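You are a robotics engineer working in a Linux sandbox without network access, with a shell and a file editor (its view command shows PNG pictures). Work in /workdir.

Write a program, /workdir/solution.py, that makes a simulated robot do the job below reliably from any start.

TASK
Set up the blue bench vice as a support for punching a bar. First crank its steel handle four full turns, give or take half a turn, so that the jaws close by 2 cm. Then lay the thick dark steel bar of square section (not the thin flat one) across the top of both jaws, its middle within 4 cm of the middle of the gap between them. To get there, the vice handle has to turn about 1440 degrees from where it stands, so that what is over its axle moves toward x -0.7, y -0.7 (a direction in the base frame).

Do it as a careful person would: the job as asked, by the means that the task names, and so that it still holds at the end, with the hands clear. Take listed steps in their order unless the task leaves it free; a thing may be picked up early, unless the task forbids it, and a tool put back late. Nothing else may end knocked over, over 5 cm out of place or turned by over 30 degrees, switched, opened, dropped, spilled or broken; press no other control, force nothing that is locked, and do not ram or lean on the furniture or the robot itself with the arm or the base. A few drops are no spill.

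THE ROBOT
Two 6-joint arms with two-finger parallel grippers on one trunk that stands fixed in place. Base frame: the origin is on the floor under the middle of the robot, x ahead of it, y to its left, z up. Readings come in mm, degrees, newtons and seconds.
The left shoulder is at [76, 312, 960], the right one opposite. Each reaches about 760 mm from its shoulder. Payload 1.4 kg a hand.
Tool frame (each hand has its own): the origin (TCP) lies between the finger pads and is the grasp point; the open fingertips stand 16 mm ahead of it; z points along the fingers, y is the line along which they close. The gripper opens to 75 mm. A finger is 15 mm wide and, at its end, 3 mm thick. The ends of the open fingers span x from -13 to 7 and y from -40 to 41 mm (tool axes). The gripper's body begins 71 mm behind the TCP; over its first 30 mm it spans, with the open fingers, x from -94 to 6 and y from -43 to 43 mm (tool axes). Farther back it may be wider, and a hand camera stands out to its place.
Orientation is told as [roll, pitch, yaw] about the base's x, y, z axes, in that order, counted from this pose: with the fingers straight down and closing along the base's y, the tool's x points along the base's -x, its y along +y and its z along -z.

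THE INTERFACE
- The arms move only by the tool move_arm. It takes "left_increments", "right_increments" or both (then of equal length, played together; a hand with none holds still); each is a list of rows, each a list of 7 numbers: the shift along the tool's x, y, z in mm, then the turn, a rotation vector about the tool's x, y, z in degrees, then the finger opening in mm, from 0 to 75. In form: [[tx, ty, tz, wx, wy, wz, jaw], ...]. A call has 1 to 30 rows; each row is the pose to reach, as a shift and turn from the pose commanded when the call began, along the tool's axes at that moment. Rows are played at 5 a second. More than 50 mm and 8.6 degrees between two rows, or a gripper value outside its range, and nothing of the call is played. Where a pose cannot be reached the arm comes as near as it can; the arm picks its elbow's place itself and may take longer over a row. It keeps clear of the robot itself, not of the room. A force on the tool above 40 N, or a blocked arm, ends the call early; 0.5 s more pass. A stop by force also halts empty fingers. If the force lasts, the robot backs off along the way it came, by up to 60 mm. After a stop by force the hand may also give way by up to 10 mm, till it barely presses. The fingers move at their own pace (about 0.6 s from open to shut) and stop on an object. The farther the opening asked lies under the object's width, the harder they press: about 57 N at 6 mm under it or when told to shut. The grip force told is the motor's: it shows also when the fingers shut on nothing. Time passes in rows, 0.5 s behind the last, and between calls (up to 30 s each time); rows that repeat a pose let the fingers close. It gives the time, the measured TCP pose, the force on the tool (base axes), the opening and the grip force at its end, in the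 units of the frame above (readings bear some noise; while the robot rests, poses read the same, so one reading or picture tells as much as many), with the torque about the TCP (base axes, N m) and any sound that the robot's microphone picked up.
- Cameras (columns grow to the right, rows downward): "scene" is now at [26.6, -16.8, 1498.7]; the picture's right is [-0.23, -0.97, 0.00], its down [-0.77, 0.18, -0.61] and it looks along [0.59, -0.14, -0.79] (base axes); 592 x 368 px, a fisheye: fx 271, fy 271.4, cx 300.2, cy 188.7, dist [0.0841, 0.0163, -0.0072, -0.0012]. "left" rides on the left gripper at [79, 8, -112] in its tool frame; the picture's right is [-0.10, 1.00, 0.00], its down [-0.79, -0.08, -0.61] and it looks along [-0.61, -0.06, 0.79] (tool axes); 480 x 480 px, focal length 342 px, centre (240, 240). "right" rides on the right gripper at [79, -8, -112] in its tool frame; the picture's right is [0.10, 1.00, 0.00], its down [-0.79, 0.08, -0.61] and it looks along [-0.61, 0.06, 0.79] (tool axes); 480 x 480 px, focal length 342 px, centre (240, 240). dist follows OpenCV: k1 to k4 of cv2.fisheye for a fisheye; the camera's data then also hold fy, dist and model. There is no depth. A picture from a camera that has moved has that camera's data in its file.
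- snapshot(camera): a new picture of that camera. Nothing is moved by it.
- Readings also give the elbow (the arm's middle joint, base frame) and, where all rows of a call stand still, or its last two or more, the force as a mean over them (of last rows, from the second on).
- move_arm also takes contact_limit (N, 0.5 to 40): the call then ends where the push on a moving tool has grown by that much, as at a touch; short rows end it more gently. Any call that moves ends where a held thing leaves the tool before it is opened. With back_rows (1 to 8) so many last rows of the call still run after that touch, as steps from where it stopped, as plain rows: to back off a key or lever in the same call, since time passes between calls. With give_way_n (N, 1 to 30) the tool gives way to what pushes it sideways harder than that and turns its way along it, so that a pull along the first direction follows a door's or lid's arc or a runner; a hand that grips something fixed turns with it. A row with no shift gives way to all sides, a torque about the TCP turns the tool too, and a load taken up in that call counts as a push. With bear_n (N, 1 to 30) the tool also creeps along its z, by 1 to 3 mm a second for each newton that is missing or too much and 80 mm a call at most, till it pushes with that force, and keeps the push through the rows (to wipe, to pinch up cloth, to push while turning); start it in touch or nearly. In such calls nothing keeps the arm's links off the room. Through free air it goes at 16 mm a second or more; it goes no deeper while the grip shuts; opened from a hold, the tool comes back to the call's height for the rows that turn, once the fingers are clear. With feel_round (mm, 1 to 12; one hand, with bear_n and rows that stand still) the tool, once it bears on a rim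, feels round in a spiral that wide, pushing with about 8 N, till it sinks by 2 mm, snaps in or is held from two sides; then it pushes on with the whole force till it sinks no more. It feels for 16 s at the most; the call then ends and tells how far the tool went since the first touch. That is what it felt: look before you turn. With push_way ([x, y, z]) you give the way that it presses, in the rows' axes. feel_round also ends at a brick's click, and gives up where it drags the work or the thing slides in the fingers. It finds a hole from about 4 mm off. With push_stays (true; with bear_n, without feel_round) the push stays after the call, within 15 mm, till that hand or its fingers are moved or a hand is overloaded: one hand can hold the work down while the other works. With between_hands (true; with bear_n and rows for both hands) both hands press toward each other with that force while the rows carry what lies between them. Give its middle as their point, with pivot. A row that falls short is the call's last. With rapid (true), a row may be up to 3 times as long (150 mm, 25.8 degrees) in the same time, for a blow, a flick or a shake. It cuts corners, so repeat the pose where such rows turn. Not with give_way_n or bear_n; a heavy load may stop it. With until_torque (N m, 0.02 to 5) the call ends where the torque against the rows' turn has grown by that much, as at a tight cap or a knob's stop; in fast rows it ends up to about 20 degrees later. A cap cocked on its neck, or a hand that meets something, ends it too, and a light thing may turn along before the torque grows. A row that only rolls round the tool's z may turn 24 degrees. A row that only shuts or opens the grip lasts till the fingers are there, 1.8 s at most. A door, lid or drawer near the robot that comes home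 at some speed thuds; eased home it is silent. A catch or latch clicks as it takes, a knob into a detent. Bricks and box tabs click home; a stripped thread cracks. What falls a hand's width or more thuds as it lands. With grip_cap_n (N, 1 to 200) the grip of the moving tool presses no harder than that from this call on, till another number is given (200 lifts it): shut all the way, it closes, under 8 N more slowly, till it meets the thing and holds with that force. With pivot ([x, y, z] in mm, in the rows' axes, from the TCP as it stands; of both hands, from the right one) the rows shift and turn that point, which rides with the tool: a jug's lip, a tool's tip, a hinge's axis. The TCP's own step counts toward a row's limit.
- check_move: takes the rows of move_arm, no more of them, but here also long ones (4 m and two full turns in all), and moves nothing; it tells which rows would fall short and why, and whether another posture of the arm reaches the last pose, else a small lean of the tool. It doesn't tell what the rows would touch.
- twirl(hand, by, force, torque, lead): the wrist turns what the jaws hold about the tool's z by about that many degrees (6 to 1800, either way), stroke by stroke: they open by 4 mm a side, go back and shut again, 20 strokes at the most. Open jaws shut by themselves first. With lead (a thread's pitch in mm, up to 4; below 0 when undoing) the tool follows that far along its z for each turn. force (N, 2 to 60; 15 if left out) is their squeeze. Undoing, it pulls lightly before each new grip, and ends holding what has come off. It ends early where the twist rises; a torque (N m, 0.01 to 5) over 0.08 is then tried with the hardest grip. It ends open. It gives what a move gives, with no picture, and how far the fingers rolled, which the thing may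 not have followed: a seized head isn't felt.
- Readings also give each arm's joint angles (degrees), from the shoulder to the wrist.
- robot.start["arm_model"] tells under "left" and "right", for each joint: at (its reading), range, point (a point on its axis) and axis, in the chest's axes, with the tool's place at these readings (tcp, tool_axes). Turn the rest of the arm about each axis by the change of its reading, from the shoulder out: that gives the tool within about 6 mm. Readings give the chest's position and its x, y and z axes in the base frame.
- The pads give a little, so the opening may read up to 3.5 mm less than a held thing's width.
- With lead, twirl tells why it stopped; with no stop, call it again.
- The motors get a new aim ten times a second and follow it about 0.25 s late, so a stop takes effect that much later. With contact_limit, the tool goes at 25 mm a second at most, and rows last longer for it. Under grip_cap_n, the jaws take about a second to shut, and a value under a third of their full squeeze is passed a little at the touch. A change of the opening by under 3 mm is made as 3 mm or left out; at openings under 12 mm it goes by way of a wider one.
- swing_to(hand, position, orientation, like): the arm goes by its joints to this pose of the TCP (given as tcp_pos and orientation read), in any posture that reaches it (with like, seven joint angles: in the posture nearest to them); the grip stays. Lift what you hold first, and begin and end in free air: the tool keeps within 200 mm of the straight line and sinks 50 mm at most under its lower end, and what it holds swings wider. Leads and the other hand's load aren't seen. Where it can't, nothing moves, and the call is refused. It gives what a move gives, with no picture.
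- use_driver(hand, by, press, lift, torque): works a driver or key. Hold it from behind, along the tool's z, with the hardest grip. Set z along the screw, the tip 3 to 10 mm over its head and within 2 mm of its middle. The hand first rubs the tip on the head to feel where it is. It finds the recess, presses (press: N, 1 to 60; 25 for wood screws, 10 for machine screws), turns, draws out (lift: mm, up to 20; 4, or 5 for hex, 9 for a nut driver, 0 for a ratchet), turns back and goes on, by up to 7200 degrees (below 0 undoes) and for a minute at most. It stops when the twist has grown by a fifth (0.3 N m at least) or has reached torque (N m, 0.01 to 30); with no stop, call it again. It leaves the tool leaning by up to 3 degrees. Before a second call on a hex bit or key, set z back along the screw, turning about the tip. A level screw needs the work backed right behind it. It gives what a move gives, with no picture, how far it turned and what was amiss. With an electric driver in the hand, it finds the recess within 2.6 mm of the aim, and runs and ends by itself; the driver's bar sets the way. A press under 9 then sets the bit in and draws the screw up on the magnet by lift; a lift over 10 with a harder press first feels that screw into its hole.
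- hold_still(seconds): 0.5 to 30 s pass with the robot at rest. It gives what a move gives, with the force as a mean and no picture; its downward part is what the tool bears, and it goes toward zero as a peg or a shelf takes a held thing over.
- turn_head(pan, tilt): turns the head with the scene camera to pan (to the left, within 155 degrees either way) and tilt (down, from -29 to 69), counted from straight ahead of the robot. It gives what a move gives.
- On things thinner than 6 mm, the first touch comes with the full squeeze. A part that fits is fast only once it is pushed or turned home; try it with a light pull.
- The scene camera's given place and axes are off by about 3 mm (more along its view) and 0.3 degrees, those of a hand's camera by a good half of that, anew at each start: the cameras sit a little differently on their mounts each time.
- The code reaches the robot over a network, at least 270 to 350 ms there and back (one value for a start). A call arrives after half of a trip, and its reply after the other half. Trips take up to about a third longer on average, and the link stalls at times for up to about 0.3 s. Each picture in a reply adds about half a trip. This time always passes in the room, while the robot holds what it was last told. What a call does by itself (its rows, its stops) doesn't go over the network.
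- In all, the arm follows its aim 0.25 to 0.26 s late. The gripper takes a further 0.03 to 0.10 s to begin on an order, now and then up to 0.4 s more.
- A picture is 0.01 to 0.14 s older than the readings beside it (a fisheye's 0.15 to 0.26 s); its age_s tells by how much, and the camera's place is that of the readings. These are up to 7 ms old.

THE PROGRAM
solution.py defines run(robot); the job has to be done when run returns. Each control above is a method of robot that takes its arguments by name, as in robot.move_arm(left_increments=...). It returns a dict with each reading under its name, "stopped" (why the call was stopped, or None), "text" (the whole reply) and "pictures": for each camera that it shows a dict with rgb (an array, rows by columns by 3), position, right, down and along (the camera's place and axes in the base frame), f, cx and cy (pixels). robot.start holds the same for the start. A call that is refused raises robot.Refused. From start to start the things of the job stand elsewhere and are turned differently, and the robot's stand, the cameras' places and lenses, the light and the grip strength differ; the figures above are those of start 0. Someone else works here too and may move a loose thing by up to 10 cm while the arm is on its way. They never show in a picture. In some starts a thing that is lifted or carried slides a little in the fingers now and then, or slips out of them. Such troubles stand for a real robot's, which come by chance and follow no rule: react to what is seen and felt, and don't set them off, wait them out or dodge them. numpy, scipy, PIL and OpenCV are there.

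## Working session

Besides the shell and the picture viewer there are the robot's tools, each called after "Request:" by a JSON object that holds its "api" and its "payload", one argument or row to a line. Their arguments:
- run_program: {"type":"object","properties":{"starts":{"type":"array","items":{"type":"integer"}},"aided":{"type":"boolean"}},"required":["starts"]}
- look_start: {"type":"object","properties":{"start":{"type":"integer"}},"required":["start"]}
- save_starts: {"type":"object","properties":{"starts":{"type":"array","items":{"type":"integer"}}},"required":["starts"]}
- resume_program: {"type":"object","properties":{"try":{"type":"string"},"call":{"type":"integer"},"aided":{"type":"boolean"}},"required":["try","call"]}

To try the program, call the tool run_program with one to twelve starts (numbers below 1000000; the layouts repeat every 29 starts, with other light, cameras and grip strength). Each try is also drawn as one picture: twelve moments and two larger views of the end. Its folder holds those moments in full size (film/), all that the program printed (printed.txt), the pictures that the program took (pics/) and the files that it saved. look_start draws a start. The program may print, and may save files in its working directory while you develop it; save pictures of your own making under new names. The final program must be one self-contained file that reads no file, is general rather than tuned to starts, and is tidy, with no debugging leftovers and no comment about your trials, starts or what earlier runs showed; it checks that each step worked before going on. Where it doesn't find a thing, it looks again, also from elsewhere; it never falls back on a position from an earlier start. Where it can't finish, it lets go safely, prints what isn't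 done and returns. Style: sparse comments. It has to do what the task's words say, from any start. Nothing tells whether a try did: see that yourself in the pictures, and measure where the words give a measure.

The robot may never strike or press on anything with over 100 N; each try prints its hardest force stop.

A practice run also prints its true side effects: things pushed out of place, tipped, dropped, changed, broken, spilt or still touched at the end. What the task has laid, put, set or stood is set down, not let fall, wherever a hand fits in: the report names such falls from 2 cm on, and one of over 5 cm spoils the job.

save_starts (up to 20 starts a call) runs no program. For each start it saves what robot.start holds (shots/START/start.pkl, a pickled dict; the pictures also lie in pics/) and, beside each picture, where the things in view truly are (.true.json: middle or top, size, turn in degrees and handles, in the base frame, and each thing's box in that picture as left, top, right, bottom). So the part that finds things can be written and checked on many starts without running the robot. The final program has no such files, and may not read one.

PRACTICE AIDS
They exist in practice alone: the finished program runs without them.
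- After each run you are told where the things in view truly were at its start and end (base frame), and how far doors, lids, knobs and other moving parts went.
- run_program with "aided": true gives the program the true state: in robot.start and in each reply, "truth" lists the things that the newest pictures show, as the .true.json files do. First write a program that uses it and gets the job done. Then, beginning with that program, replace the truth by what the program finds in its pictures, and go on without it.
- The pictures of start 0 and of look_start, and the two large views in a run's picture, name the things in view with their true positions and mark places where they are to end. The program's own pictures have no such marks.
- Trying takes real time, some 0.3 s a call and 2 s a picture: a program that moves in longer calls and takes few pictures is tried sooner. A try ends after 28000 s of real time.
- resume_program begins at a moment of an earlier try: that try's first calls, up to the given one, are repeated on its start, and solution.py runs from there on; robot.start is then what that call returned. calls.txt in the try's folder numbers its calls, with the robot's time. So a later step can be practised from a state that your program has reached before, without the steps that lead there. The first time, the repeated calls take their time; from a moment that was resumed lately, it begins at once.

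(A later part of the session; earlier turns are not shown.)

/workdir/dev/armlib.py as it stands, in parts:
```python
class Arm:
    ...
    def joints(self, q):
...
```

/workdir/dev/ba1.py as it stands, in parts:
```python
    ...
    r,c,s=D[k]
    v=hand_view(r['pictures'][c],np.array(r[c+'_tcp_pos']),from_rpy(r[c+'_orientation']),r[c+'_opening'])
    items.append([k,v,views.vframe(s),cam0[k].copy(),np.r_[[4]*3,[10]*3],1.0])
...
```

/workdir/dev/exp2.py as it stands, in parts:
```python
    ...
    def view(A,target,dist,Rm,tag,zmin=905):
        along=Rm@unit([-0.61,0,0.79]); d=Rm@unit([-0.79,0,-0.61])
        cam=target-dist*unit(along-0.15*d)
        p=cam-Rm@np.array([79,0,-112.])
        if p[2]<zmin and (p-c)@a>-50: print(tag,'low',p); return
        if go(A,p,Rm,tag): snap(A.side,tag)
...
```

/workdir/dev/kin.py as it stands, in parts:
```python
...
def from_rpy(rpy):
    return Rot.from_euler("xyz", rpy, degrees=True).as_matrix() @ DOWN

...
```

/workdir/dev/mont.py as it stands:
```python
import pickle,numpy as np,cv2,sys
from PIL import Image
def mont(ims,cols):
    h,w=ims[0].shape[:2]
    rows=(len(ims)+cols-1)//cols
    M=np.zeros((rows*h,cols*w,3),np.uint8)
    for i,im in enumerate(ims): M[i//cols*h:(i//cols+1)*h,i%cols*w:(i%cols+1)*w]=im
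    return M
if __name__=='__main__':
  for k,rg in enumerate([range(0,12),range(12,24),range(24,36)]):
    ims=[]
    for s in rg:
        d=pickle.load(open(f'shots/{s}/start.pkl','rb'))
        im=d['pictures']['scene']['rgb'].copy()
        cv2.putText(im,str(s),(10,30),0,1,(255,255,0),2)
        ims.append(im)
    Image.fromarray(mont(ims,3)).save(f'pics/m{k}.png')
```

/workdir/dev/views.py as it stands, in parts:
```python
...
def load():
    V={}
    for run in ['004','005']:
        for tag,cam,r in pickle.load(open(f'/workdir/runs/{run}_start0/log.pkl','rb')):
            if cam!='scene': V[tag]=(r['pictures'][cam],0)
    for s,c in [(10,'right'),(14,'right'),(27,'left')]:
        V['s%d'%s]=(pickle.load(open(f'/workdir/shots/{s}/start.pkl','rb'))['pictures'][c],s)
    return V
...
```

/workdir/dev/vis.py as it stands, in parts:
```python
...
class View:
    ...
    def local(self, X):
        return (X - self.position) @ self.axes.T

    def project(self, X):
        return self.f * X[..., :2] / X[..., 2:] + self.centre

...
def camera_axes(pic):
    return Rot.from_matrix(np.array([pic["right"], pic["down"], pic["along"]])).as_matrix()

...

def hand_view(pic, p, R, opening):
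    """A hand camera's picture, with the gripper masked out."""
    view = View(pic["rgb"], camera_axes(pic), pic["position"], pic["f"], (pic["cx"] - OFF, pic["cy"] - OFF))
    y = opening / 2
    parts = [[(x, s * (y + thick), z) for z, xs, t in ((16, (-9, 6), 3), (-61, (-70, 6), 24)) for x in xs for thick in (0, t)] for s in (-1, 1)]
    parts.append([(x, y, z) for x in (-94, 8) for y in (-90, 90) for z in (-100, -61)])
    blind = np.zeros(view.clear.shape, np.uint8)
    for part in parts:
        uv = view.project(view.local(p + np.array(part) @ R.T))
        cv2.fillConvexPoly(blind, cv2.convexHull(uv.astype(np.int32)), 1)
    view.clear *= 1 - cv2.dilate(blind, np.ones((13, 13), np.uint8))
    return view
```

View /workdir/pics/v.png

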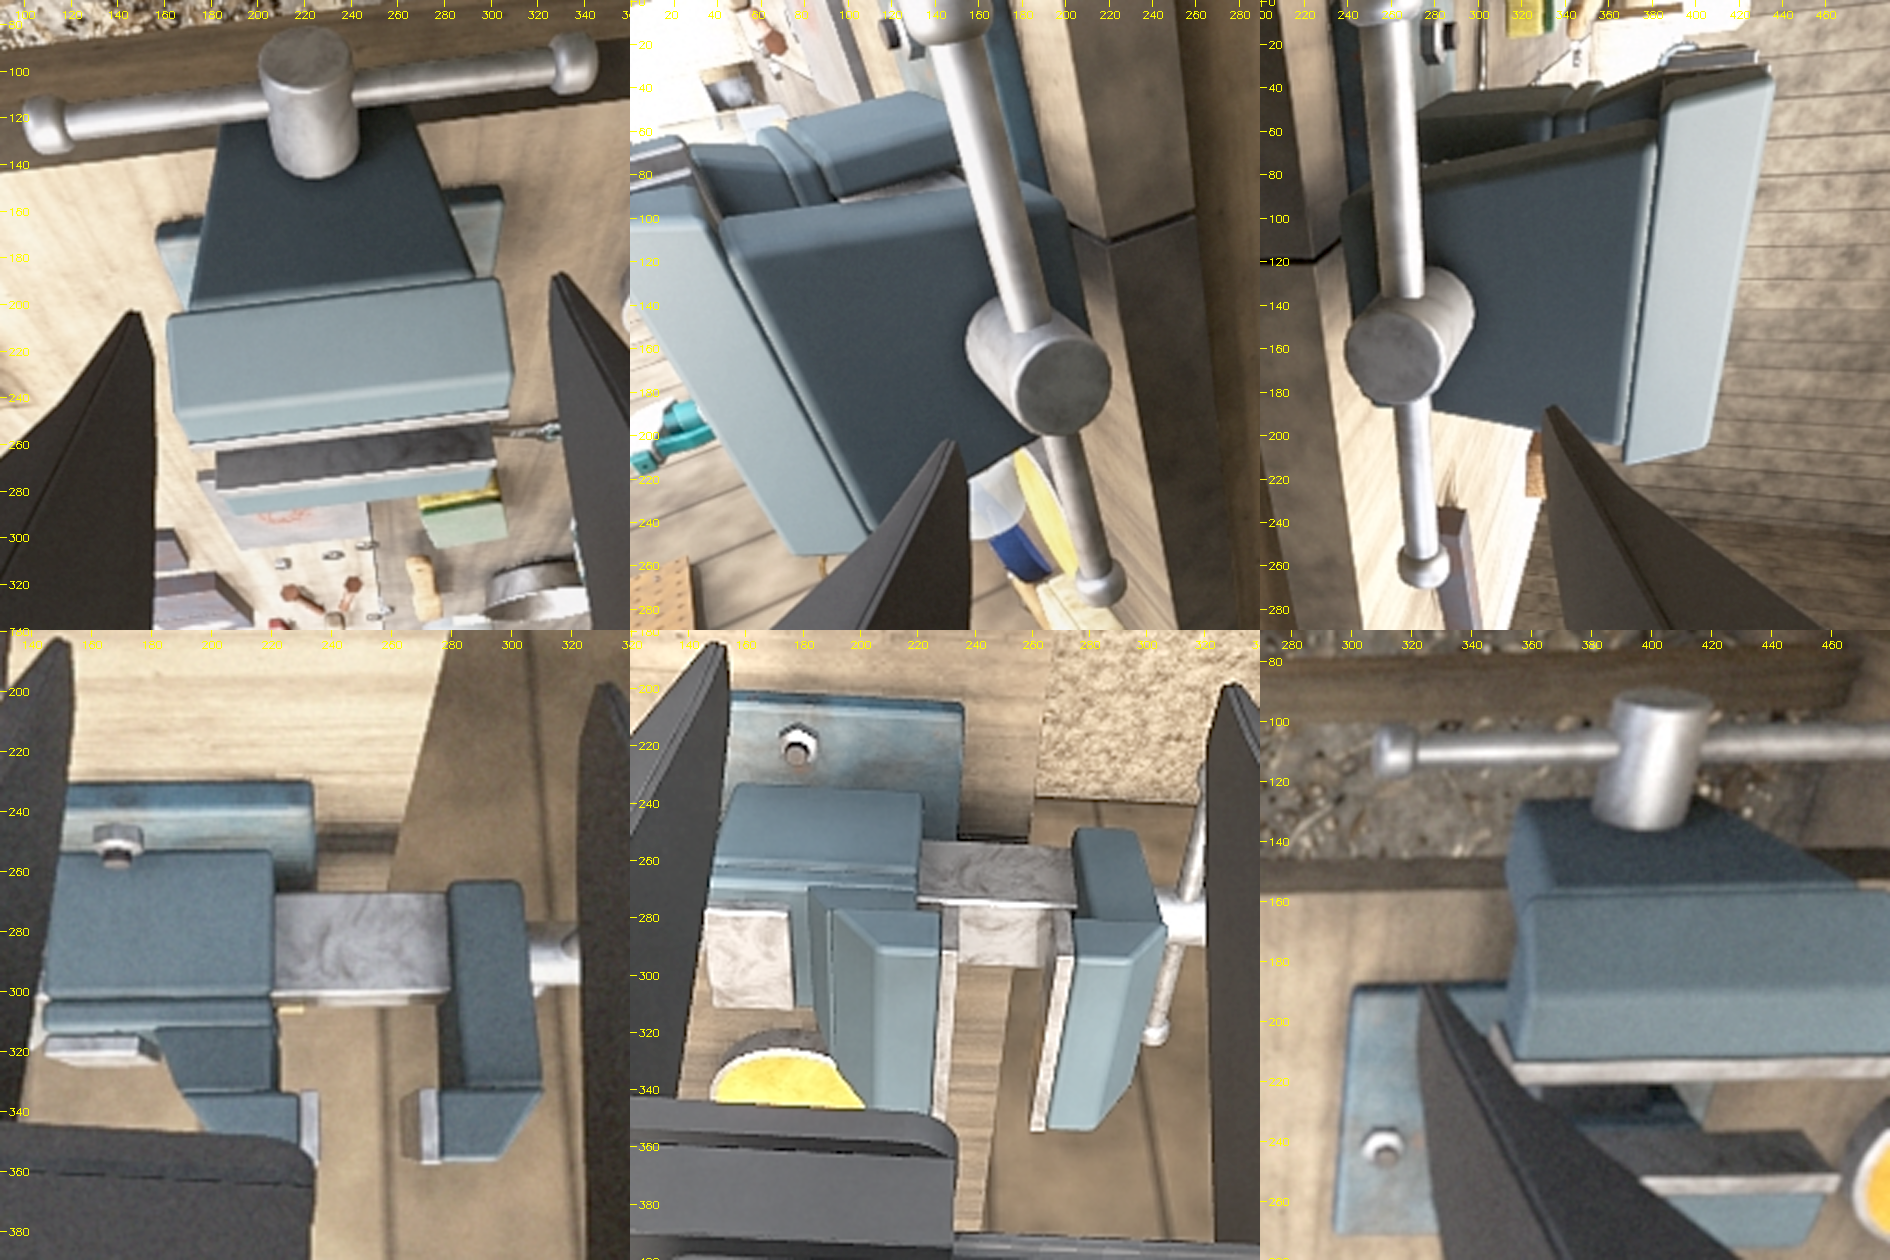

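```bash
cd /workdir/dev && python3 - <<'E'
s=open('vis.py').read()
s=s.replace('def hand_view(pic, p, R, opening):','''def camera_mount(reply, side):
    pic, R = reply["pictures"][side], from_rpy(reply[side + "_orientation"])
    return camera_axes(pic) @ R, R.T @ (pic["position"] - reply[side + "_tcp_pos"])

def hand_view(pic, mount, opening):''').replace("view.project(view.local(p + np.array(part) @ R.T))","view.project((np.array(part) - mount[1]) @ mount[0].T)")
open('vis.py','w').write(s)
s=open('ba1.py').read()
s=s.replace("np.array(r[c+'_tcp_pos']),from_rpy(r[c+'_orientation']),r[c+'_opening'])","camera_mount(pickle.load(open(f'/workdir/shots/{s}/start.pkl','rb')),c),75)")
open('ba1.py','w').write(s)
E
time python3 ba1.py
```

```text
[0.53 0.65 0.46 0.53 0.54 0.63 0.57 0.58 0.57 0.58 0.65 0.59 0.58 0.62
 0.6  0.58 0.57 0.54 0.61 0.63 0.59 0.56]
{'L0': 70.3, 'L1': 78.7, 'kr': 7.4, 'rr': 5.0, 'hr': 12.2, 'ur': -21.0, 'uh': -34.7, 'p0': 1.0, 'p1': 28.3, 'wb': -22.8, 'wh': 54.5, 'wt': 75.9, 'hb': 28.9, 'ht': 40.6, 'h0': 1.1, 'h0t': 18.2, 'hw': 48.2, 'g0': 46.9, 'g1': 79.4, 'pl': 7.3, 'f0t': 108.2, 'f0': 126.8, 'b0': 80.8, 'b1': 204.2, 'bw': 73.4, 'wbase': -39.4, 'bo0': 95.9, 'bo1': 179.4, 'bow': 32.7, 'bowt': 35.0, 'boT': 21.0, 'capT': 30.5, 'capw': 33.0, 'n0': 93.7, 'n1': 137.7, 'n1t': 127.3, 'nw': 34.9, 'nwt': 43.2, 'an0': 144.7, 'an1': 179.8, 'anw': 28.0, 'ant': 38.6, 'sw': 19.5, 's0': -20.0, 's1': 15.8}
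[[  0.6  -2.   -2.8   0.8  -5.   -1.9]
 [  2.3   1.1  -1.5   3.3  -8.6  -1.8]
 [ -2.8   0.7  -1.6  -0.8 -10.1  12.3]
 [  0.5   1.6  -5.1   4.5  -5.5 -12. ]
 [ -1.5   1.6  -1.8  -2.7   4.    2.6]
 [ -1.1  -2.8   3.7   0.1 -13.7  -3.1]]
[ 0.15 -0.01  0.06 -0.28 -0.43 -0.31] [0.19 0.13 0.07 0.94 0.87 1.26]
real	0m4.441s
user	0m7.162s
sys	0m0.308s
```

View /workdir/pics/v.png

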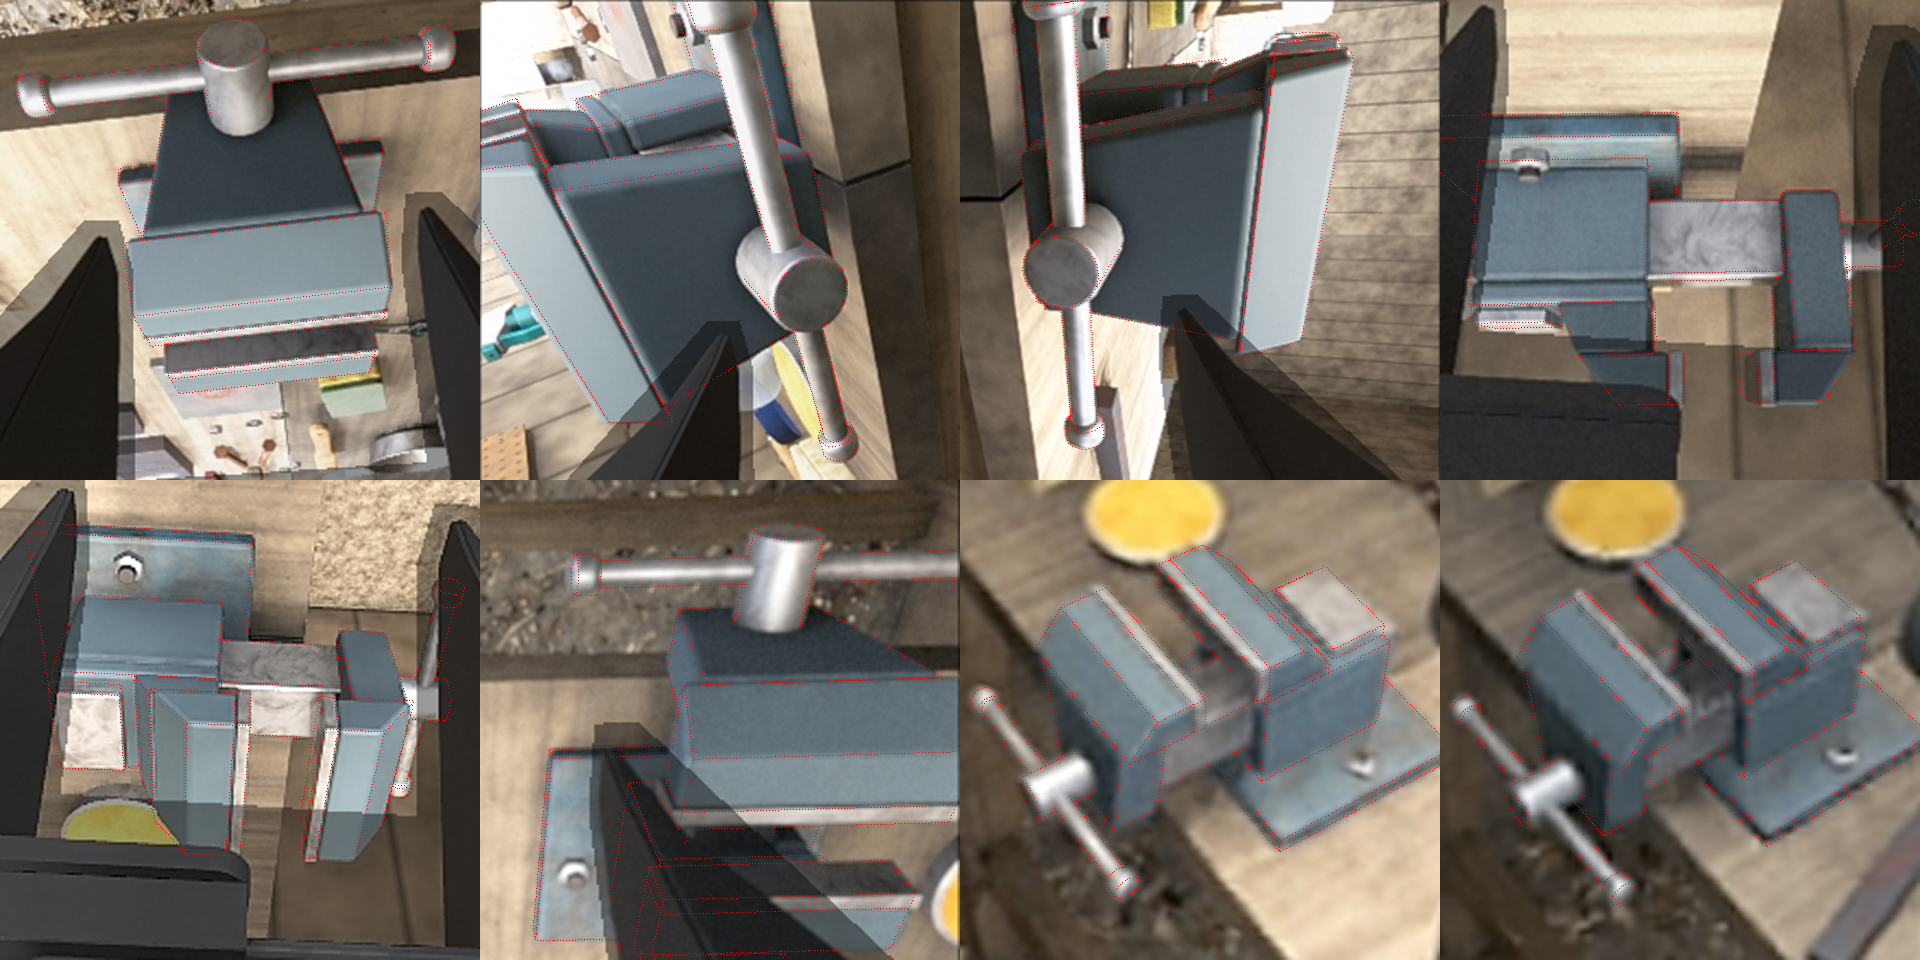

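```bash
mkdir -p /workdir/src && cd /workdir/src && cat > 00_head.py <<'E'
"""Crank a bench vice four turns shut, then lay the square steel bar across its jaws.

Lengths are in mm, angles in degrees. The vice's own axes start on its axle at the face of the
open jaw: x runs along the screw into the vice, z is up.
"""
from itertools import product

import cv2
import numpy as np
from numpy.lib.stride_tricks import sliding_window_view
from scipy.spatial.transform import Rotation

TURNS = 4
LEAD = 5.0
BENCH_Z = 760.0
BENCH_EDGE = 56.0
AXLE_HEIGHT = 50.0
JAW_TOP = 76.0
MOVING_FACE, FIXED_FACE = 46.5, 79.5
ROD_X = -21.0
BAR_LENGTH, BAR_SIDE = 150.0, 22.0

X, Y, Z = np.eye(3)
DOWN = np.diag([-1.0, 1.0, -1.0])


class Trouble(Exception):
    pass


def unit(v):
    return np.asarray(v, float) / np.linalg.norm(v)


def rot(axis, degrees):
    x, y, z = axis
    K = np.array([[0, -z, y], [z, 0, -x], [-y, x, 0]])
    a = np.radians(degrees)
    return np.eye(3) + np.sin(a) * K + (1 - np.cos(a)) * K @ K


def rotvec(R):
    return np.degrees(cv2.Rodrigues(R)[0].ravel())


def turned(vector):
    return cv2.Rodrigues(np.radians(vector))[0]


def wrap(degrees, period=360):
    return (degrees + period / 2) % period - period / 2


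def heading(v):
    return np.degrees(np.arctan2(v[1], v[0]))


def tool_axes(reply, side):
    return Rotation.from_euler("xyz", reply[side + "_orientation"], degrees=True).as_matrix() @ DOWN


E
cat > 10_shapes.py <<'E'
# ---- shapes of the things ----

def block(x, half, z, painted, top_x=None, top_half=None):
    def level(x, h, z):
        return np.array([[x[0], -h, z], [x[1], -h, z], [x[1], h, z], [x[0], h, z]], float)
    return level(x, half, z[0]), level(top_x or x, top_half or half, z[1]), painted


def rod(a, b, radius, side):
    angles = np.arange(16) * np.pi / 8
    ring = radius * (np.outer(np.cos(angles), side) + np.outer(np.sin(angles), np.cross(unit(b - a), side)))
    return a + ring, b + ring, False


def vice_solids(travel=0.0, angle=0.0):
    c, d = ROD_X * X, rot(X, angle) @ Y
    moving = [
        rod(-34.7 * X, 2 * X, 12.2, d), rod(c - 70.3 * d, c + 70.3 * d, 5.0, X),
        rod(c + 70.3 * d, c + 78.7 * d, 7.4, X), rod(c - 70.3 * d, c - 78.7 * d, 7.4, X),
        block((1, 28.3), 28.9, (-22.8, 54.5), True, top_half=40.6),
        block((1, 39.6), 48.2, (54.5, JAW_TOP), True, (18.2, 39.6)),
        block((39.6, MOVING_FACE), 48.2, (54.5, JAW_TOP), False),
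        block((28.3, 110), 19.5, (-20, 15.8), False)]
    fixed = [
        block((FIXED_FACE, 86.7), 48.2, (54.5, JAW_TOP), False),
        block((86.7, 126.8), 48.2, (54.5, JAW_TOP), True, (86.7, 108.2)),
        block((93.7, 137.7), 34.9, (30.5, 54.5), True, (93.7, 127.3), 43.2),
        block((95.9, 179.4), 32.7, (-39.4, 30.5), True, top_half=35),
        block((144.7, 179.8), 28, (30.5, 38.6), False),
        block((80.8, 204.2), 73.4, (-AXLE_HEIGHT, -39.4), True)]
    return [(a + travel * X, b + travel * X, painted) for a, b, painted in moving] + fixed


def bar_solids():
    return [block((-BAR_LENGTH / 2, BAR_LENGTH / 2), BAR_SIDE / 2, (-BAR_SIDE / 2, BAR_SIDE / 2), True)]


def corners(solids):
    return np.concatenate([np.r_[a, b] for a, b, _ in solids])


class Shape:
    """Faces and edges of convex solids, each given by two outlines; `cue` weighs (light, blue) for their paint."""

    def __init__(self, solids, cue):
        self.cue, self.corners = np.array(cue, np.float32), corners(solids)
        self.painted = np.array([painted for _, _, painted in solids])
        faces, edges, self.first, base = [], [], [], 0
        for outline, _, _ in solids:
            n, f = len(outline), len(faces)
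            self.first.append(f)
            faces += [(b, b + n // 3, b + 2 * n // 3, b) for b in (base, base + n)]
            for k in range(n):
                i, j, side = base + k, base + (k + 1) % n, f + 2 + k
                faces.append((i, j, j + n, i + n))
                edges += [(i, j, f, side, 0), (i + n, j + n, f + 1, side, 0),
                          (i, i + n, side, f + 2 + (k - 1) % n, n > 4)]
            base += 2 * n
        self.faces, self.edges, self.outward = np.array(faces), np.array(edges), 1.0
        owner = np.searchsorted(self.first, np.arange(len(faces)), "right") - 1
        middles = np.array([np.r_[a, b].mean(0) for a, b, _ in solids])
        normal, offset = self.planes(self.corners)
        self.outward = np.sign(offset - (normal * middles[owner]).sum(1))

    def planes(self, V):
        a, b, c, d = V[self.faces.T]
        normal = np.cross(c - a, d - b)
        normal *= (self.outward / np.linalg.norm(normal, axis=1))[:, None]
        return normal, (normal * a).sum(1)

    def cast(self, V, rays, shrink=0.0):
        """How far along each ray from the camera the first solid begins, and which one it is."""
        normal, offset = self.planes(V)
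        slope = rays @ normal.T + 1e-9
        t = (offset - shrink) / slope
        enter = np.maximum.reduceat(np.where(slope < 0, t, 0), self.first, axis=1)
        leave = np.minimum.reduceat(np.where(slope > 0, t, np.inf), self.first, axis=1)
        enter[enter >= leave] = np.inf
        return enter.min(1), enter.argmin(1)

    def outline(self, V, view, gap=3.0):
        """Points on the visible edges as (corner, corner, share), with their pixels and normals."""
        facing = self.planes(V)[1] < 0
        i, j, f, g, smooth = self.edges.T
        seen = np.where(smooth, facing[f] ^ facing[g], facing[f] | facing[g]) & (np.minimum(V[i, 2], V[j, 2]) > 10)
        i, j = i[seen], j[seen]
        along = view.project(V[j]) - view.project(V[i])
        length = np.linalg.norm(along, axis=1) + 1e-9
        count = np.round(length / gap).astype(int).clip(1, 200)
        edge = np.repeat(np.arange(len(i)), count)
        t = ((np.arange(len(edge)) - (np.cumsum(count) - count)[edge] + 0.5) / count[edge])[:, None]
        points = V[i[edge]] + t * (V[j[edge]] - V[i[edge]])
        free = self.cast(V, points, 0.2)[0] > 1
        edge = edge[free]
        normal = along[edge, ::-1] * [1, -1] / length[edge, None]
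        return (i[edge], j[edge], t[free]), view.project(points[free]), normal

    def patches(self, V, view, uv, normal):
        """Pixels beside the edges: those on the paint and those off it."""
        uv = np.concatenate([uv + s * normal for s in (-7, -3, 3, 7)])
        depth, solid = self.cast(V, view.rays(uv))
        on = np.isfinite(depth) & self.painted[solid]
        return uv[on], uv[~on]


VICE = Shape(vice_solids(), (0.0, 1.0))
BAR = Shape(bar_solids(), (-0.5, 0.5))


E
cat > 20_views.py <<'E'
# ---- pictures ----

def sample(image, uv):
    uv = np.asarray(uv, np.float32)
    if uv.size == 0:
        return np.zeros(uv.shape[:-1] + image.shape[2:], np.float32)
    u, v = np.atleast_2d(uv[..., 0]), np.atleast_2d(uv[..., 1])
    return cv2.remap(image, u, v, cv2.INTER_LINEAR).reshape(uv.shape[:-1] + image.shape[2:])


def blur(image, sigma):
    return cv2.GaussianBlur(image, (0, 0), sigma)


def camera_axes(picture):
    return Rotation.from_matrix([picture["right"], picture["down"], picture["along"]]).as_matrix()


class View:
    """A pinhole picture as light and blueness, with a mask of where it shows the room."""

    def __init__(self, rgb, axes, position, f, centre, clear):
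        self.rgb, self.axes, self.position, self.f, self.centre = rgb, axes, position, f, np.array(centre)
        self.clear = clear.astype(np.float32)
        r, g, b = np.log(rgb.astype(np.float32) + 12).transpose(2, 0, 1)
        self.tone = np.dstack([blur((r + g + b) / 3, 0.8), 1.5 * blur((g + b) / 2 - r, 1.0)])
        self.stacks = {}

    def local(self, points):
        return (points - self.position) @ self.axes.T

    def project(self, points):
        return self.f * points[..., :2] / np.maximum(points[..., 2:], 1e-3) + self.centre

    def rays(self, uv):
        return np.concatenate([(uv - self.centre) / self.f, np.ones(uv.shape[:-1] + (1,))], -1)

    def on_level(self, uv, z):
        ray = self.rays(np.asarray(uv, float)) @ self.axes
        return self.position + ray * (z - self.position[2]) / ray[..., 2:]

    def stack(self, shape, cell):
        """Coarse maps: edge strength in eight directions, the shape's paint cue, and the mask."""
        if (shape, cell) not in self.stacks:
            gx, gy = (cv2.Sobel(self.tone, cv2.CV_32F, *order) / 4 for order in ((1, 0), (0, 1)))
            slopes = [np.linalg.norm(np.cos(a) * gx + np.sin(a) * gy, axis=2) for a in np.arange(8) * np.pi / 8]
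            slopes = [(s / (s + 0.15)).astype(np.float32) for s in slopes]
            near = np.ones((cell + 1 - cell % 2,) * 2, np.uint8)
            maps = [cv2.dilate((slopes[k] - slopes[k - 4]).clip(0), near) for k in range(8)]
            maps = [m * self.clear + 0.2 * (1 - self.clear) for m in maps]
            maps += [self.tone @ shape.cue * self.clear, self.clear]
            self.stacks[shape, cell] = np.array([blur(m, 0.6 * cell)[::cell, ::cell] for m in maps])
        return self.stacks[shape, cell]


def overhead(picture, scale=2.0):
    """The head camera's fisheye picture, redrawn as if it looked straight down on the bench."""
    position = np.array(picture["position"])
    x, y = np.meshgrid(np.arange(1000, 0, -scale), np.arange(900, -900, -scale), indexing="ij")
    ray = (np.dstack([x, y, np.full_like(x, BENCH_Z)]) - position) @ camera_axes(picture).T
    r = np.hypot(ray[..., 0], ray[..., 1]) + 1e-9
    angle = np.arctan2(r, ray[..., 2])
    k = angle * (1 + sum(c * angle ** (2 * n + 2) for n, c in enumerate(picture["dist"]))) / r
    u = (picture["f"] * k * ray[..., 0] + picture["cx"] - 0.5).astype(np.float32)
    v = (picture["fy"] * k * ray[..., 1] + picture["cy"] - 0.5).astype(np.float32)
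    height, width = picture["rgb"].shape[:2]
    clear = (u > 1) & (u < width - 2) & (v > 1) & (v < height - 2) & (angle < 1.05)
    return View(cv2.remap(picture["rgb"], u, v, cv2.INTER_CUBIC), np.array([-Y, -X, -Z]), position,
                (position[2] - BENCH_Z) / scale, (np.array([900, 1000]) - position[1::-1]) / scale, clear)


def hand_view(picture, mount, opening):
    """A hand camera's picture in the tool's axes, with the gripper masked out."""
    rgb = picture["rgb"]
    view = View(rgb, *mount, picture["f"], (picture["cx"] - 0.5, picture["cy"] - 0.5), np.ones(rgb.shape[:2]))
    sections = ((16, (-9, 6), 3), (-61, (-70, 6), 24))
    parts = [[(x, s * (opening / 2 + y), z) for z, xs, thick in sections for x in xs for y in (0, thick)] for s in (-1, 1)]
    parts.append(list(product((-94, 8), (-90, 90), (-100, -61))))
    blind = np.zeros(rgb.shape[:2], np.uint8)
    for part in parts:
        cv2.fillConvexPoly(blind, cv2.convexHull(view.project(view.local(np.array(part))).astype(np.int32)), 1)
    view.clear *= 1 - cv2.dilate(blind, np.ones((13, 13), np.uint8))
    return view


# ---- fitting shapes to pictures ----

def best_shift(view, shape, V, reach, cell):
    """The shift in pixels, up to `reach`, that best lays the shape on the picture, and its score."""
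    stack, n = view.stack(shape, cell), int(reach / cell)
    _, uv, normal = shape.outline(V, view, 2.0 * cell)
    if len(uv) < 8:
        return -np.inf, np.zeros(2)
    on, off = shape.patches(V, view, uv, normal)
    low = np.round(uv.min(0) / cell).astype(int).clip(-200, 600) - n - 5
    high = np.round(uv.max(0) / cell).astype(int).clip(-200, 600) + n + 6
    size = np.array(stack.shape[:0:-1])
    a, b = low.clip(0, size), high.clip(0, size)
    if (a >= b).any():
        return -np.inf, np.zeros(2)
    part = np.zeros((10, *(high - low)[::-1]), np.float32)
    part[:8] = 0.2
    part[:, a[1] - low[1]:b[1] - low[1], a[0] - low[0]:b[0] - low[0]] = stack[:, a[1]:b[1], a[0]:b[0]]
    windows = sliding_window_view(part, (2 * n + 1,) * 2, (1, 2))

    def total(layer, points):
        at = (np.round(points / cell).astype(int) - low - n).clip(0, np.array(windows.shape[2:0:-1]) - 1)
        return windows[layer, at[:, 1], at[:, 0]].sum(0)

    direction = np.round(np.arctan2(normal[:, 1], normal[:, 0]) * 8 / np.pi).astype(int) % 8
    seen_on, seen_off = total(9, on), total(9, off)
    contrast = total(8, on) / (seen_on + 1e-3) - total(8, off) / (seen_off + 1e-3)
    score = total(direction, uv) / len(uv) + 0.5 * np.tanh(1.5 * contrast) * seen_on / max(len(on), 1)
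    row, column = np.unravel_index(score.argmax(), score.shape)
    return score[row, column], cell * (np.array([column, row]) - n)


def nearest_edges(view, uv, normal, spread):
    """For each point, how far along its normal the picture has an edge, and how clear that is."""
    steps = np.arange(-2 * spread - 2, 2 * spread + 2.1, 0.5)
    line = uv[:, None] + steps[:, None] * normal[:, None]
    along = normal[:, None, ::-1] * [1, -1]
    tone = sum(sample(view.tone, line + s * along) for s in (-1.5, 0, 1.5)) / 3
    slope = np.linalg.norm(tone[:, 4:] - tone[:, :-4], axis=2)
    before, here, after, steps = slope[:, :-2], slope[:, 1:-1], slope[:, 2:], steps[3:-3]
    clear = sample(view.clear, line)[:, 3:-3] > 0.99
    peak = (here >= before) & (here > after) & clear
    best = np.arange(len(uv)), (peak * here / (here + 0.1) * np.exp(-0.5 * (steps / spread) ** 2)).argmax(1)
    a, b, c = before[best], here[best], after[best]
    offset = steps[best[1]] + 0.25 * ((a - c) / np.minimum(a - 2 * b + c, -1e-6)).clip(-1, 1)
    return offset, peak[best] * b ** 2 / (b ** 2 + 0.08 ** 2), clear[:, len(steps) // 2]


class Fit:
    """Parameters x for which the corners place(x) match the picture, held near `mean` by `sigma`."""

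    def __init__(self, view, shape, place, x, mean, sigma, spreads=(4, 3, 2, 2, 1.5, 1, 1)):
        self.view, self.x, prior = view, np.array(x, float), 1 / np.array(sigma, float) ** 2
        self.edges = self.contrast = self.seen = self.score = 0.0
        for spread in spreads:
            V = view.local(place(self.x))
            (i, j, t), uv, normal = shape.outline(V, view)
            if len(uv) < 8:
                return
            offset, weight, _ = nearest_edges(view, uv, normal, spread)
            weight = 0.3 * weight / (1 + (offset / spread) ** 2)
            nudged = [view.local(place(self.x + d)) for d in 0.01 * np.eye(len(self.x))]
            J = np.array([((view.project(W[i] + t * (W[j] - W[i])) - uv) * normal).sum(1) / 0.01 for W in nudged])
            self.x += np.linalg.solve(J * weight @ J.T + np.diag(prior), J @ (weight * offset) + prior * (mean - self.x))
        self.V = view.local(place(self.x))
        _, uv, normal = shape.outline(self.V, view)
        offset, weight, clear = nearest_edges(view, uv, normal, 1.5)
        on, off = (p[sample(view.clear, p) > 0.99] for p in shape.patches(self.V, view, uv, normal))
        if min(len(on), len(off), clear.sum()) >= 8:
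            self.seen = clear.mean()
            self.edges = (weight * np.exp(-0.5 * (offset / 1.2) ** 2))[clear].mean()
            self.contrast = (np.median(sample(view.tone, on), 0) - np.median(sample(view.tone, off), 0)) @ shape.cue
            self.score = self.edges + 0.3 * np.tanh(2 * self.contrast)


def level_pose(x, z):
    return np.array([x[0], x[1], z]), rot(Z, x[2])


def put(points, p, R):
    return p + points @ R.T


def peaks(score, count, apart):
    tops = np.argwhere((score == cv2.dilate(score, np.ones((apart, apart), np.uint8))) & (score > 0))
    return tops[np.argsort(-score[tuple(tops.T)])[:count], ::-1]


def fit_level(view, shape, z, guesses, reach):
    """Fits of an upright thing at height z, best first, from guesses of (x, y, yaw)."""
    def place(x):
        return put(shape.corners, *level_pose(x, z))

    tried = []
    for guess in guesses:
        score, shift = best_shift(view, shape, view.local(place(guess)), reach, 2)
        middle = place(guess).mean(0)
        moved = view.on_level(view.project(view.local(middle)) + shift, middle[2]) - middle
        tried.append((score, guess + moved * [1, 1, 0]))
    tried.sort(key=lambda entry: -entry[0])
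    return sorted((Fit(view, shape, place, x, x, (30, 30, 20)) for _, x in tried[:6]), key=lambda fit: -fit.score)


def find_vice(view):
    blue = view.tone[..., 1] * view.clear
    blob = (blur(blue, 14) / (blur(view.clear, 14) + 1e-3) - blur(blue, 40) / (blur(view.clear, 40) + 1e-3)) * view.clear
    guesses = []
    for pixel in peaks(blob, 5, 41):
        middle = view.on_level(pixel, BENCH_Z + 80)
        guesses += [np.r_[(middle - 85 * rot(Z, yaw) @ X)[:2], yaw] for yaw in range(-180, 180, 10)]
    fits = fit_level(view, VICE, BENCH_Z + AXLE_HEIGHT, guesses, 30)
    return fits[0] if fits else None


E
cat > ../dev/build.sh <<'E'
#!/bin/bash
cd /workdir; cat src/[0-8]*.py > dev/lib.py; cat dev/lib.py ${1:-src/90_run.py} > solution.py
E
chmod +x ../dev/build.sh; cd ../dev; cat ../src/[0-8]*.py > lib.py
cat > util.py <<'E'
import pickle,json,numpy as np,cv2
from PIL import Image
from mont import mont
np.set_printoptions(precision=1,suppress=True,linewidth=200)
def start(s): return pickle.load(open(f'/workdir/shots/{s}/start.pkl','rb'))
def truth(s): return {x['name']:x for x in json.load(open(f'/workdir/shots/{s}/pics/000_scene.true.json'))['things']}
def draw(view,shape,V,size=360,box=None,tag=''):
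    _,uv,_=shape.outline(V,view,2)
    if box is None:
        c=(uv.min(0)+uv.max(0))/2; w=int((uv.max(0)-uv.min(0)).max()*1.3+10); box=(c[0]-w/2,c[1]-w/2,w)
    x,y,w=box; k=size/w
    im=(255*(view.rgb/255.)**0.75*(0.7+0.3*view.clear[...,None])).astype(np.uint8)
    im=cv2.warpAffine(im,np.array([[k,0,-k*x],[0,k,-k*y]]),(size,size),flags=cv2.INTER_CUBIC)
    for u in (uv-(x,y))*k:
        if np.abs(u).max()<5000: cv2.circle(im,(int(round(u[0])),int(round(u[1]))),0,(255,0,0),-1)
    cv2.putText(im,tag,(5,18),0,0.5,(255,255,0),1)
    return im
def save(ims,cols,name='v'): Image.fromarray(mont(ims,cols)).save(f'/workdir/pics/{name}.png')
E
cat > t_vice.py <<'E'
from lib import *
from util import *
import time
E=[]
for s in range(40):
    t0=time.time(); v=overhead(start(s)['pictures']['scene']); f=find_vice(v); h=truth(s)['vice handle']
    e=f.x-np.r_[h['pivot'][:2],heading(h['axis'])]; e[2]=wrap(e[2])
    print(s,e,'edges %.2f contrast %.2f seen %.2f score %.2f  %.1fs'%(f.edges,f.contrast,f.seen,f.score,time.time()-t0))
    if np.abs(e).max()<20: E.append(e)
print(np.mean(E,0),np.std(E,0))
E
python3 t_vice.py
```

```text
0 [-0.5  4.2  0.2] edges 0.71 contrast 0.40 seen 1.00 score 0.91  1.5s
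1 [-0.2  3.4  0.1] edges 0.72 contrast 0.39 seen 1.00 score 0.91  1.5s
2 [-4.1 -4.4 -0.3] edges 0.70 contrast 0.40 seen 1.00 score 0.90  1.5s
3 [ 6.4 -5.2  0. ] edges 0.68 contrast 0.37 seen 1.00 score 0.86  1.5s
4 [ 8.4 -2.3 -0.1] edges 0.68 contrast 0.38 seen 1.00 score 0.88  1.4s
5 [ 2.6 -4.9 -0. ] edges 0.69 contrast 0.38 seen 1.00 score 0.88  2.0s
6 [ 0.3 -0.5  0.1] edges 0.61 contrast 0.32 seen 1.00 score 0.78  1.8s
7 [ 2.7 -2.1  0.1] edges 0.56 contrast 0.34 seen 1.00 score 0.73  1.6s
8 [1.6 3.1 0.5] edges 0.65 contrast 0.35 seen 1.00 score 0.84  1.6s
9 [ 1.4  4.4 -0.3] edges 0.63 contrast 0.33 seen 1.00 score 0.80  1.6s
10 [5.2 6.1 2.1] edges 0.38 contrast 0.19 seen 1.00 score 0.49  1.6s
11 [-5.4 -3.2  0. ] edges 0.61 contrast 0.37 seen 1.00 score 0.80  1.6s
12 [ 5.1  6.  -0.5] edges 0.67 contrast 0.38 seen 1.00 score 0.86  1.6s
13 [ 7.4  0.9 -0.4] edges 0.69 contrast 0.40 seen 1.00 score 0.89  1.6s
14 [ 1.3 -8.  -0.6] edges 0.61 contrast 0.35 seen 1.00 score 0.79  2.7s
15 [ 2.6  2.  -0.5] edges 0.66 contrast 0.39 seen 1.00 score 0.85  1.7s
16 [10.5  4.8 -0.3] edges 0.68 contrast 0.40 seen 1.00 score 0.88  2.0s
17 [ 6.  -4.4 -0.5] edges 0.60 contrast 0.36 seen 1.00 score 0.78  1.7s
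18 [12.3 -3.  -0.4] edges 0.68 contrast 0.39 seen 1.00 score 0.87  1.7s
19 [5.8 1.  0. ] edges 0.62 contrast 0.33 seen 1.00 score 0.79  1.6s
20 [ 3.6 -0.5  0.2] edges 0.72 contrast 0.39 seen 1.00 score 0.91  1.8s
21 [-5.3 -0.9 -0. ] edges 0.72 contrast 0.41 seen 1.00 score 0.92  1.6s
22 [ 7.6  1.3 -0.1] edges 0.64 contrast 0.37 seen 1.00 score 0.83  1.7s
23 [ 2.2  2.7 -0.5] edges 0.68 contrast 0.39 seen 1.00 score 0.87  2.1s
24 [ 7.3 -3.5 -0.5] edges 0.60 contrast 0.30 seen 1.00 score 0.77  1.7s
25 [ 6.6 -2.5  0.1] edges 0.69 contrast 0.36 seen 1.00 score 0.87  1.6s
26 [ 6.6  1.4 -0.1] edges 0.68 contrast 0.40 seen 1.00 score 0.88  1.6s
27 [-5.1  3.6  0.4] edges 0.52 contrast 0.28 seen 1.00 score 0.67  1.8s
28 [ 4.1  8.3 -0.3] edges 0.61 contrast 0.34 seen 1.00 score 0.79  1.5s
29 [11.7  2.8 -0.5] edges 0.66 contrast 0.37 seen 1.00 score 0.85  1.5s
30 [ 1.7 -0.4  0.1] edges 0.73 contrast 0.38 seen 1.00 score 0.92  1.5s
31 [ 9.7  4.7 -0.8] edges 0.67 contrast 0.34 seen 1.00 score 0.85  1.9s
32 [ 7.5 -2.1 -0. ] edges 0.68 contrast 0.37 seen 1.00 score 0.86  1.7s
33 [ 7.3 -1.9 -0.5] edges 0.66 contrast 0.35 seen 1.00 score 0.84  1.5s
34 [ 0.5 -0.2  0.1] edges 0.69 contrast 0.39 seen 1.00 score 0.88  1.8s
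35 [-4.2  4.8  0. ] edges 0.67 contrast 0.40 seen 1.00 score 0.86  1.6s
36 [-2.2  1.2  0.3] edges 0.68 contrast 0.37 seen 1.00 score 0.86  1.5s
37 [-0.6  3.1 -0.1] edges 0.71 contrast 0.37 seen 1.00 score 0.90  1.6s
38 [ 1.6  4.  -0.3] edges 0.64 contrast 0.33 seen 1.00 score 0.81  2.2s
39 [-204.   371.   100.2] edges 0.44 contrast 0.12 seen 0.83 score 0.51  1.7s
[ 3.3  0.6 -0.1] [4.7 3.7 0.5]
```

```bash
cd /workdir/src && cat > 30_kin.py <<'E'
# ---- arms ----

class Kinematics:
    """Base yaw, three parallel pitch joints, and a wrist whose yaw and roll axes meet."""

    def __init__(self, start, side):
        model, chest = start["arm_model"][side], np.array(start["chest axes"])
        self.at = np.array(model["at"], float)
        self.low, self.high = np.array(model["range"], float).T
        self.joints = np.flatnonzero(self.high > self.low)
        self.points = (start["chest position"] + np.array(model["point"]) @ chest)[self.joints]
        self.axes = np.array([unit(a) for a in (np.array(model["axis"]) @ chest)[self.joints]])
        self.tcp = start["chest position"] + np.array(model["tcp"]) @ chest
        self.R = Rotation.from_matrix((np.array(model["tool_axes"]) @ chest).T).as_matrix()
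        square = self.at.copy()
        square[self.joints[4]] = 90.0
        self.tcp, self.R, self.points, self.axes = self.forward(square)
        self.at = square
        pitch, yaw, roll = self.axes[3:]
        self.wrist = self.points[5] + roll * ((self.points[4] - self.points[5]) @ roll)
        self.basis = Rotation.from_matrix(np.c_[pitch, yaw, np.cross(pitch, yaw)]).as_matrix()
        self.base = self.points[0]

    def forward(self, q):
        R, t, points, axes = np.eye(3), np.zeros(3), [], []
        for point, axis, angle in zip(self.points, self.axes, (q - self.at)[self.joints]):
            points.append(R @ point + t)
            axes.append(R @ axis)
            Q = rot(axis, angle)
            t, R = t + R @ (point - Q @ point), R @ Q
        return R @ self.tcp + t, R @ self.R, np.array(points), np.array(axes)

    def inverse(self, p, R):
        """Joint angles for arrays of poses, and how many degrees each is from its nearest limit."""
        def flat(v):
            return (v @ self.basis)[..., 1] + 1j * (v @ self.basis)[..., 2]

        shape = np.broadcast_shapes(np.shape(p)[:-1], np.shape(R)[:-2])
        p, R = np.broadcast_to(p, shape + (3,)).reshape(-1, 3), np.broadcast_to(R, shape + (3, 3)).reshape(-1, 3, 3)
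        wrist = p + R @ (self.R.T @ (self.wrist - self.tcp)) - self.base
        yaw = wrap(heading(wrist.T) - heading(self.wrist - self.base))
        back = Rotation.from_euler("z", -yaw[:, None], degrees=True).as_matrix()
        M = self.basis.T @ back @ R @ self.R.T @ self.basis
        pitch, swing, roll = np.arctan2(-M[:, 1, 2], M[:, 2, 2]), np.arcsin(M[:, 0, 2].clip(-1, 1)), np.arctan2(-M[:, 0, 1], M[:, 0, 0])
        upper, fore, hand = flat(np.diff([*self.points[1:4], self.wrist], axis=0))
        reach = flat((back @ wrist[..., None])[..., 0] + self.base - self.points[1]) - hand * np.exp(1j * pitch)
        cosine = (abs(reach) ** 2 - abs(upper) ** 2 - abs(fore) ** 2) / (2 * abs(upper * fore))
        bend = np.arccos(cosine.clip(-1, 1))
        elbow = bend * np.sign(np.angle(fore / upper)) - np.angle(fore / upper)
        shoulder = np.angle(reach / (upper + fore * np.exp(1j * elbow)))
        q = np.tile(self.at, (len(p), 1))
        q[:, self.joints] += np.degrees(np.c_[np.radians(yaw) * np.sign(self.axes[0, 2]), shoulder, elbow, pitch - shoulder - elbow,
                                              swing, roll * np.sign(self.axes[5] @ self.basis[:, 2])])
        q = wrap(q)
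        margin = np.minimum(np.minimum(q - self.low, self.high - q)[:, self.joints].min(1), np.degrees(bend) - 12)
        return q.reshape(shape + (-1,)), margin.reshape(shape)


E
cd ../dev; cat ../src/[0-8]*.py > lib.py; cat > t_kin.py <<'E'
from lib import *
from util import *
import time
rng=np.random.default_rng(0)
for s in [0,27]:
  for side in ['left','right']:
    d=start(s); K=Kinematics(d,side)
    Q=rng.uniform([-80,0,0,30,-80,20,-110],[80,80,0,150,80,160,110],(200,7))
    F=[K.forward(q) for q in Q]
    q,m=K.inverse(np.array([f[0] for f in F]),np.array([f[1] for f in F]))
    e=np.abs(q-Q).max(1); print(np.percentile(e,[50,90,95,100]), K.R.T@(K.wrist-K.tcp))
print('crank postures')
for s in [0,2,23,19,15,10,14,27]:
    d=start(s); h=truth(s)['vice handle']; o=np.array(h['pivot']); F=rot(Z,heading(h['axis']))
    ph=np.radians(np.arange(0,360,30))
    ring=np.concatenate([np.c_[np.full(12,u),56*np.cos(ph),56*np.sin(ph)] for u in (-70,-25,-5)])
    for side in ['left','right']:
        K=Kinematics(d,side)
        C=list(product(range(-10,51,5),range(-50,51,5),range(-180,180,15)))
        base=np.c_[-Z,Y,X]@rot(Y,-15)
        R=np.array([F@rot(Z,y)@rot(Y,p)@rot(X,r)@base for p,y,r in C]); C=np.array(C)
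        q,m=K.inverse(put(ring,o,F)[None],R[:,None]); m=m.min(1)
        dev=np.degrees(np.arccos(np.cos(np.radians(C[:,0]))*np.cos(np.radians(C[:,1]))))
        out=[]
        for mm in (5,10,15,25):
            ok=np.flatnonzero(m>mm)
            if len(ok): k=ok[np.argmin(dev[ok]-0.01*m[ok])]; out.append(f'm>{mm}: {C[k]} dev {dev[k]:.0f} q{q[k,12].round().astype(int)[[0,1,3,4,5,6]]}')
        print(s,side,*out[::1],sep='\n      ' if s in (10,14) else ' ') if s in (10,14) else print(s,side,out[1::2])
E
python3 t_kin.py
```

```text
[0. 0. 0. 0.] [ -44.    -0.1 -166.3]
[0. 0. 0. 0.] [ -43.9   -0.1 -166.3]
[0. 0. 0. 0.] [ -44.    -0.  -166.3]
[0.  0.  0.  0.1] [ -44.    -0.1 -166.3]
crank postures
0 left ['m>10: [  15   -5 -120] dev 16 q[ -6  55 111 -47  52  97]', 'm>25: [  20  -15 -105] dev 25 q[ -7  55 102 -33  44  73]']
0 right []
2 left ['m>10: [  20  -10 -120] dev 22 q[ -8  45 126 -44  48  87]', 'm>25: [  20  -20 -120] dev 28 q[ -9  47 117 -29  40  77]']
2 right []
23 left ['m>10: [10  0 90] dev 10 q[   4   66   92  -51   35 -101]', 'm>25: [  20   -5 -105] dev 21 q[  4  62  88 -34  62  86]']
23 right []
19 left ['m>10: [  10   -5 -120] dev 11 q[-10  62  99 -47  46  99]', 'm>25: [  20   -5 -105] dev 21 q[ -9  57  98 -35  51  79]']
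19 right []
15 left ['m>10: [  15  -10 -120] dev 18 q[  3  56 108 -47  55  99]', 'm>25: [  25  -10 -105] dev 27 q[  4  51 107 -35  60  79]']
15 right ['m>10: [ 15  40 -60] dev 42 q[ 52  86  44 -30 133 -51]', 'm>25: [ 15  50 -90] dev 52 q[ 50  78  59 -30 119 -78]']
10
      left
10
      right
      m>5: [   5   15 -120] dev 16 q[ 24  73  65  23 167 -48]
      m>10: [  10   15 -120] dev 18 q[ 24  71  64  29 162 -43]
      m>15: [   5   20 -150] dev 21 q[ 24  71  68  29 162 -70]
      m>25: [  15   20 -150] dev 25 q[ 24  67  68  35 152 -67]
14
      left
      m>5: [  10   15 -105] dev 18 q[ 37  86  45 -27  68  96]
      m>10: [   5   20 -105] dev 21 q[ 38  87  50 -38  73 101]
      m>15: [  10   20 -105] dev 22 q[ 38  84  52 -31  74  98]
      m>25: [ 15  35 -90] dev 38 q[ 42  77  61 -34  93  87]
14
      right
      m>5: [   5   20 -105] dev 21 q[ 29  72  68   7 170 -46]
      m>10: [ 15  20 -90] dev 25 q[ 29  69  67  19 164 -22]
      m>15: [  10   25 -135] dev 27 q[ 29  69  69  23 158 -62]
      m>25: [  15   30 -165] dev 33 q[ 29  66  72  33 150 -85]
27 left ['m>10: [  10  -15 -150] dev 18 q[-74  45 128 -13  24  80]', 'm>25: [  15  -25 -165] dev 29 q[-73  48 111  28  30  65]']
27 right []
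```

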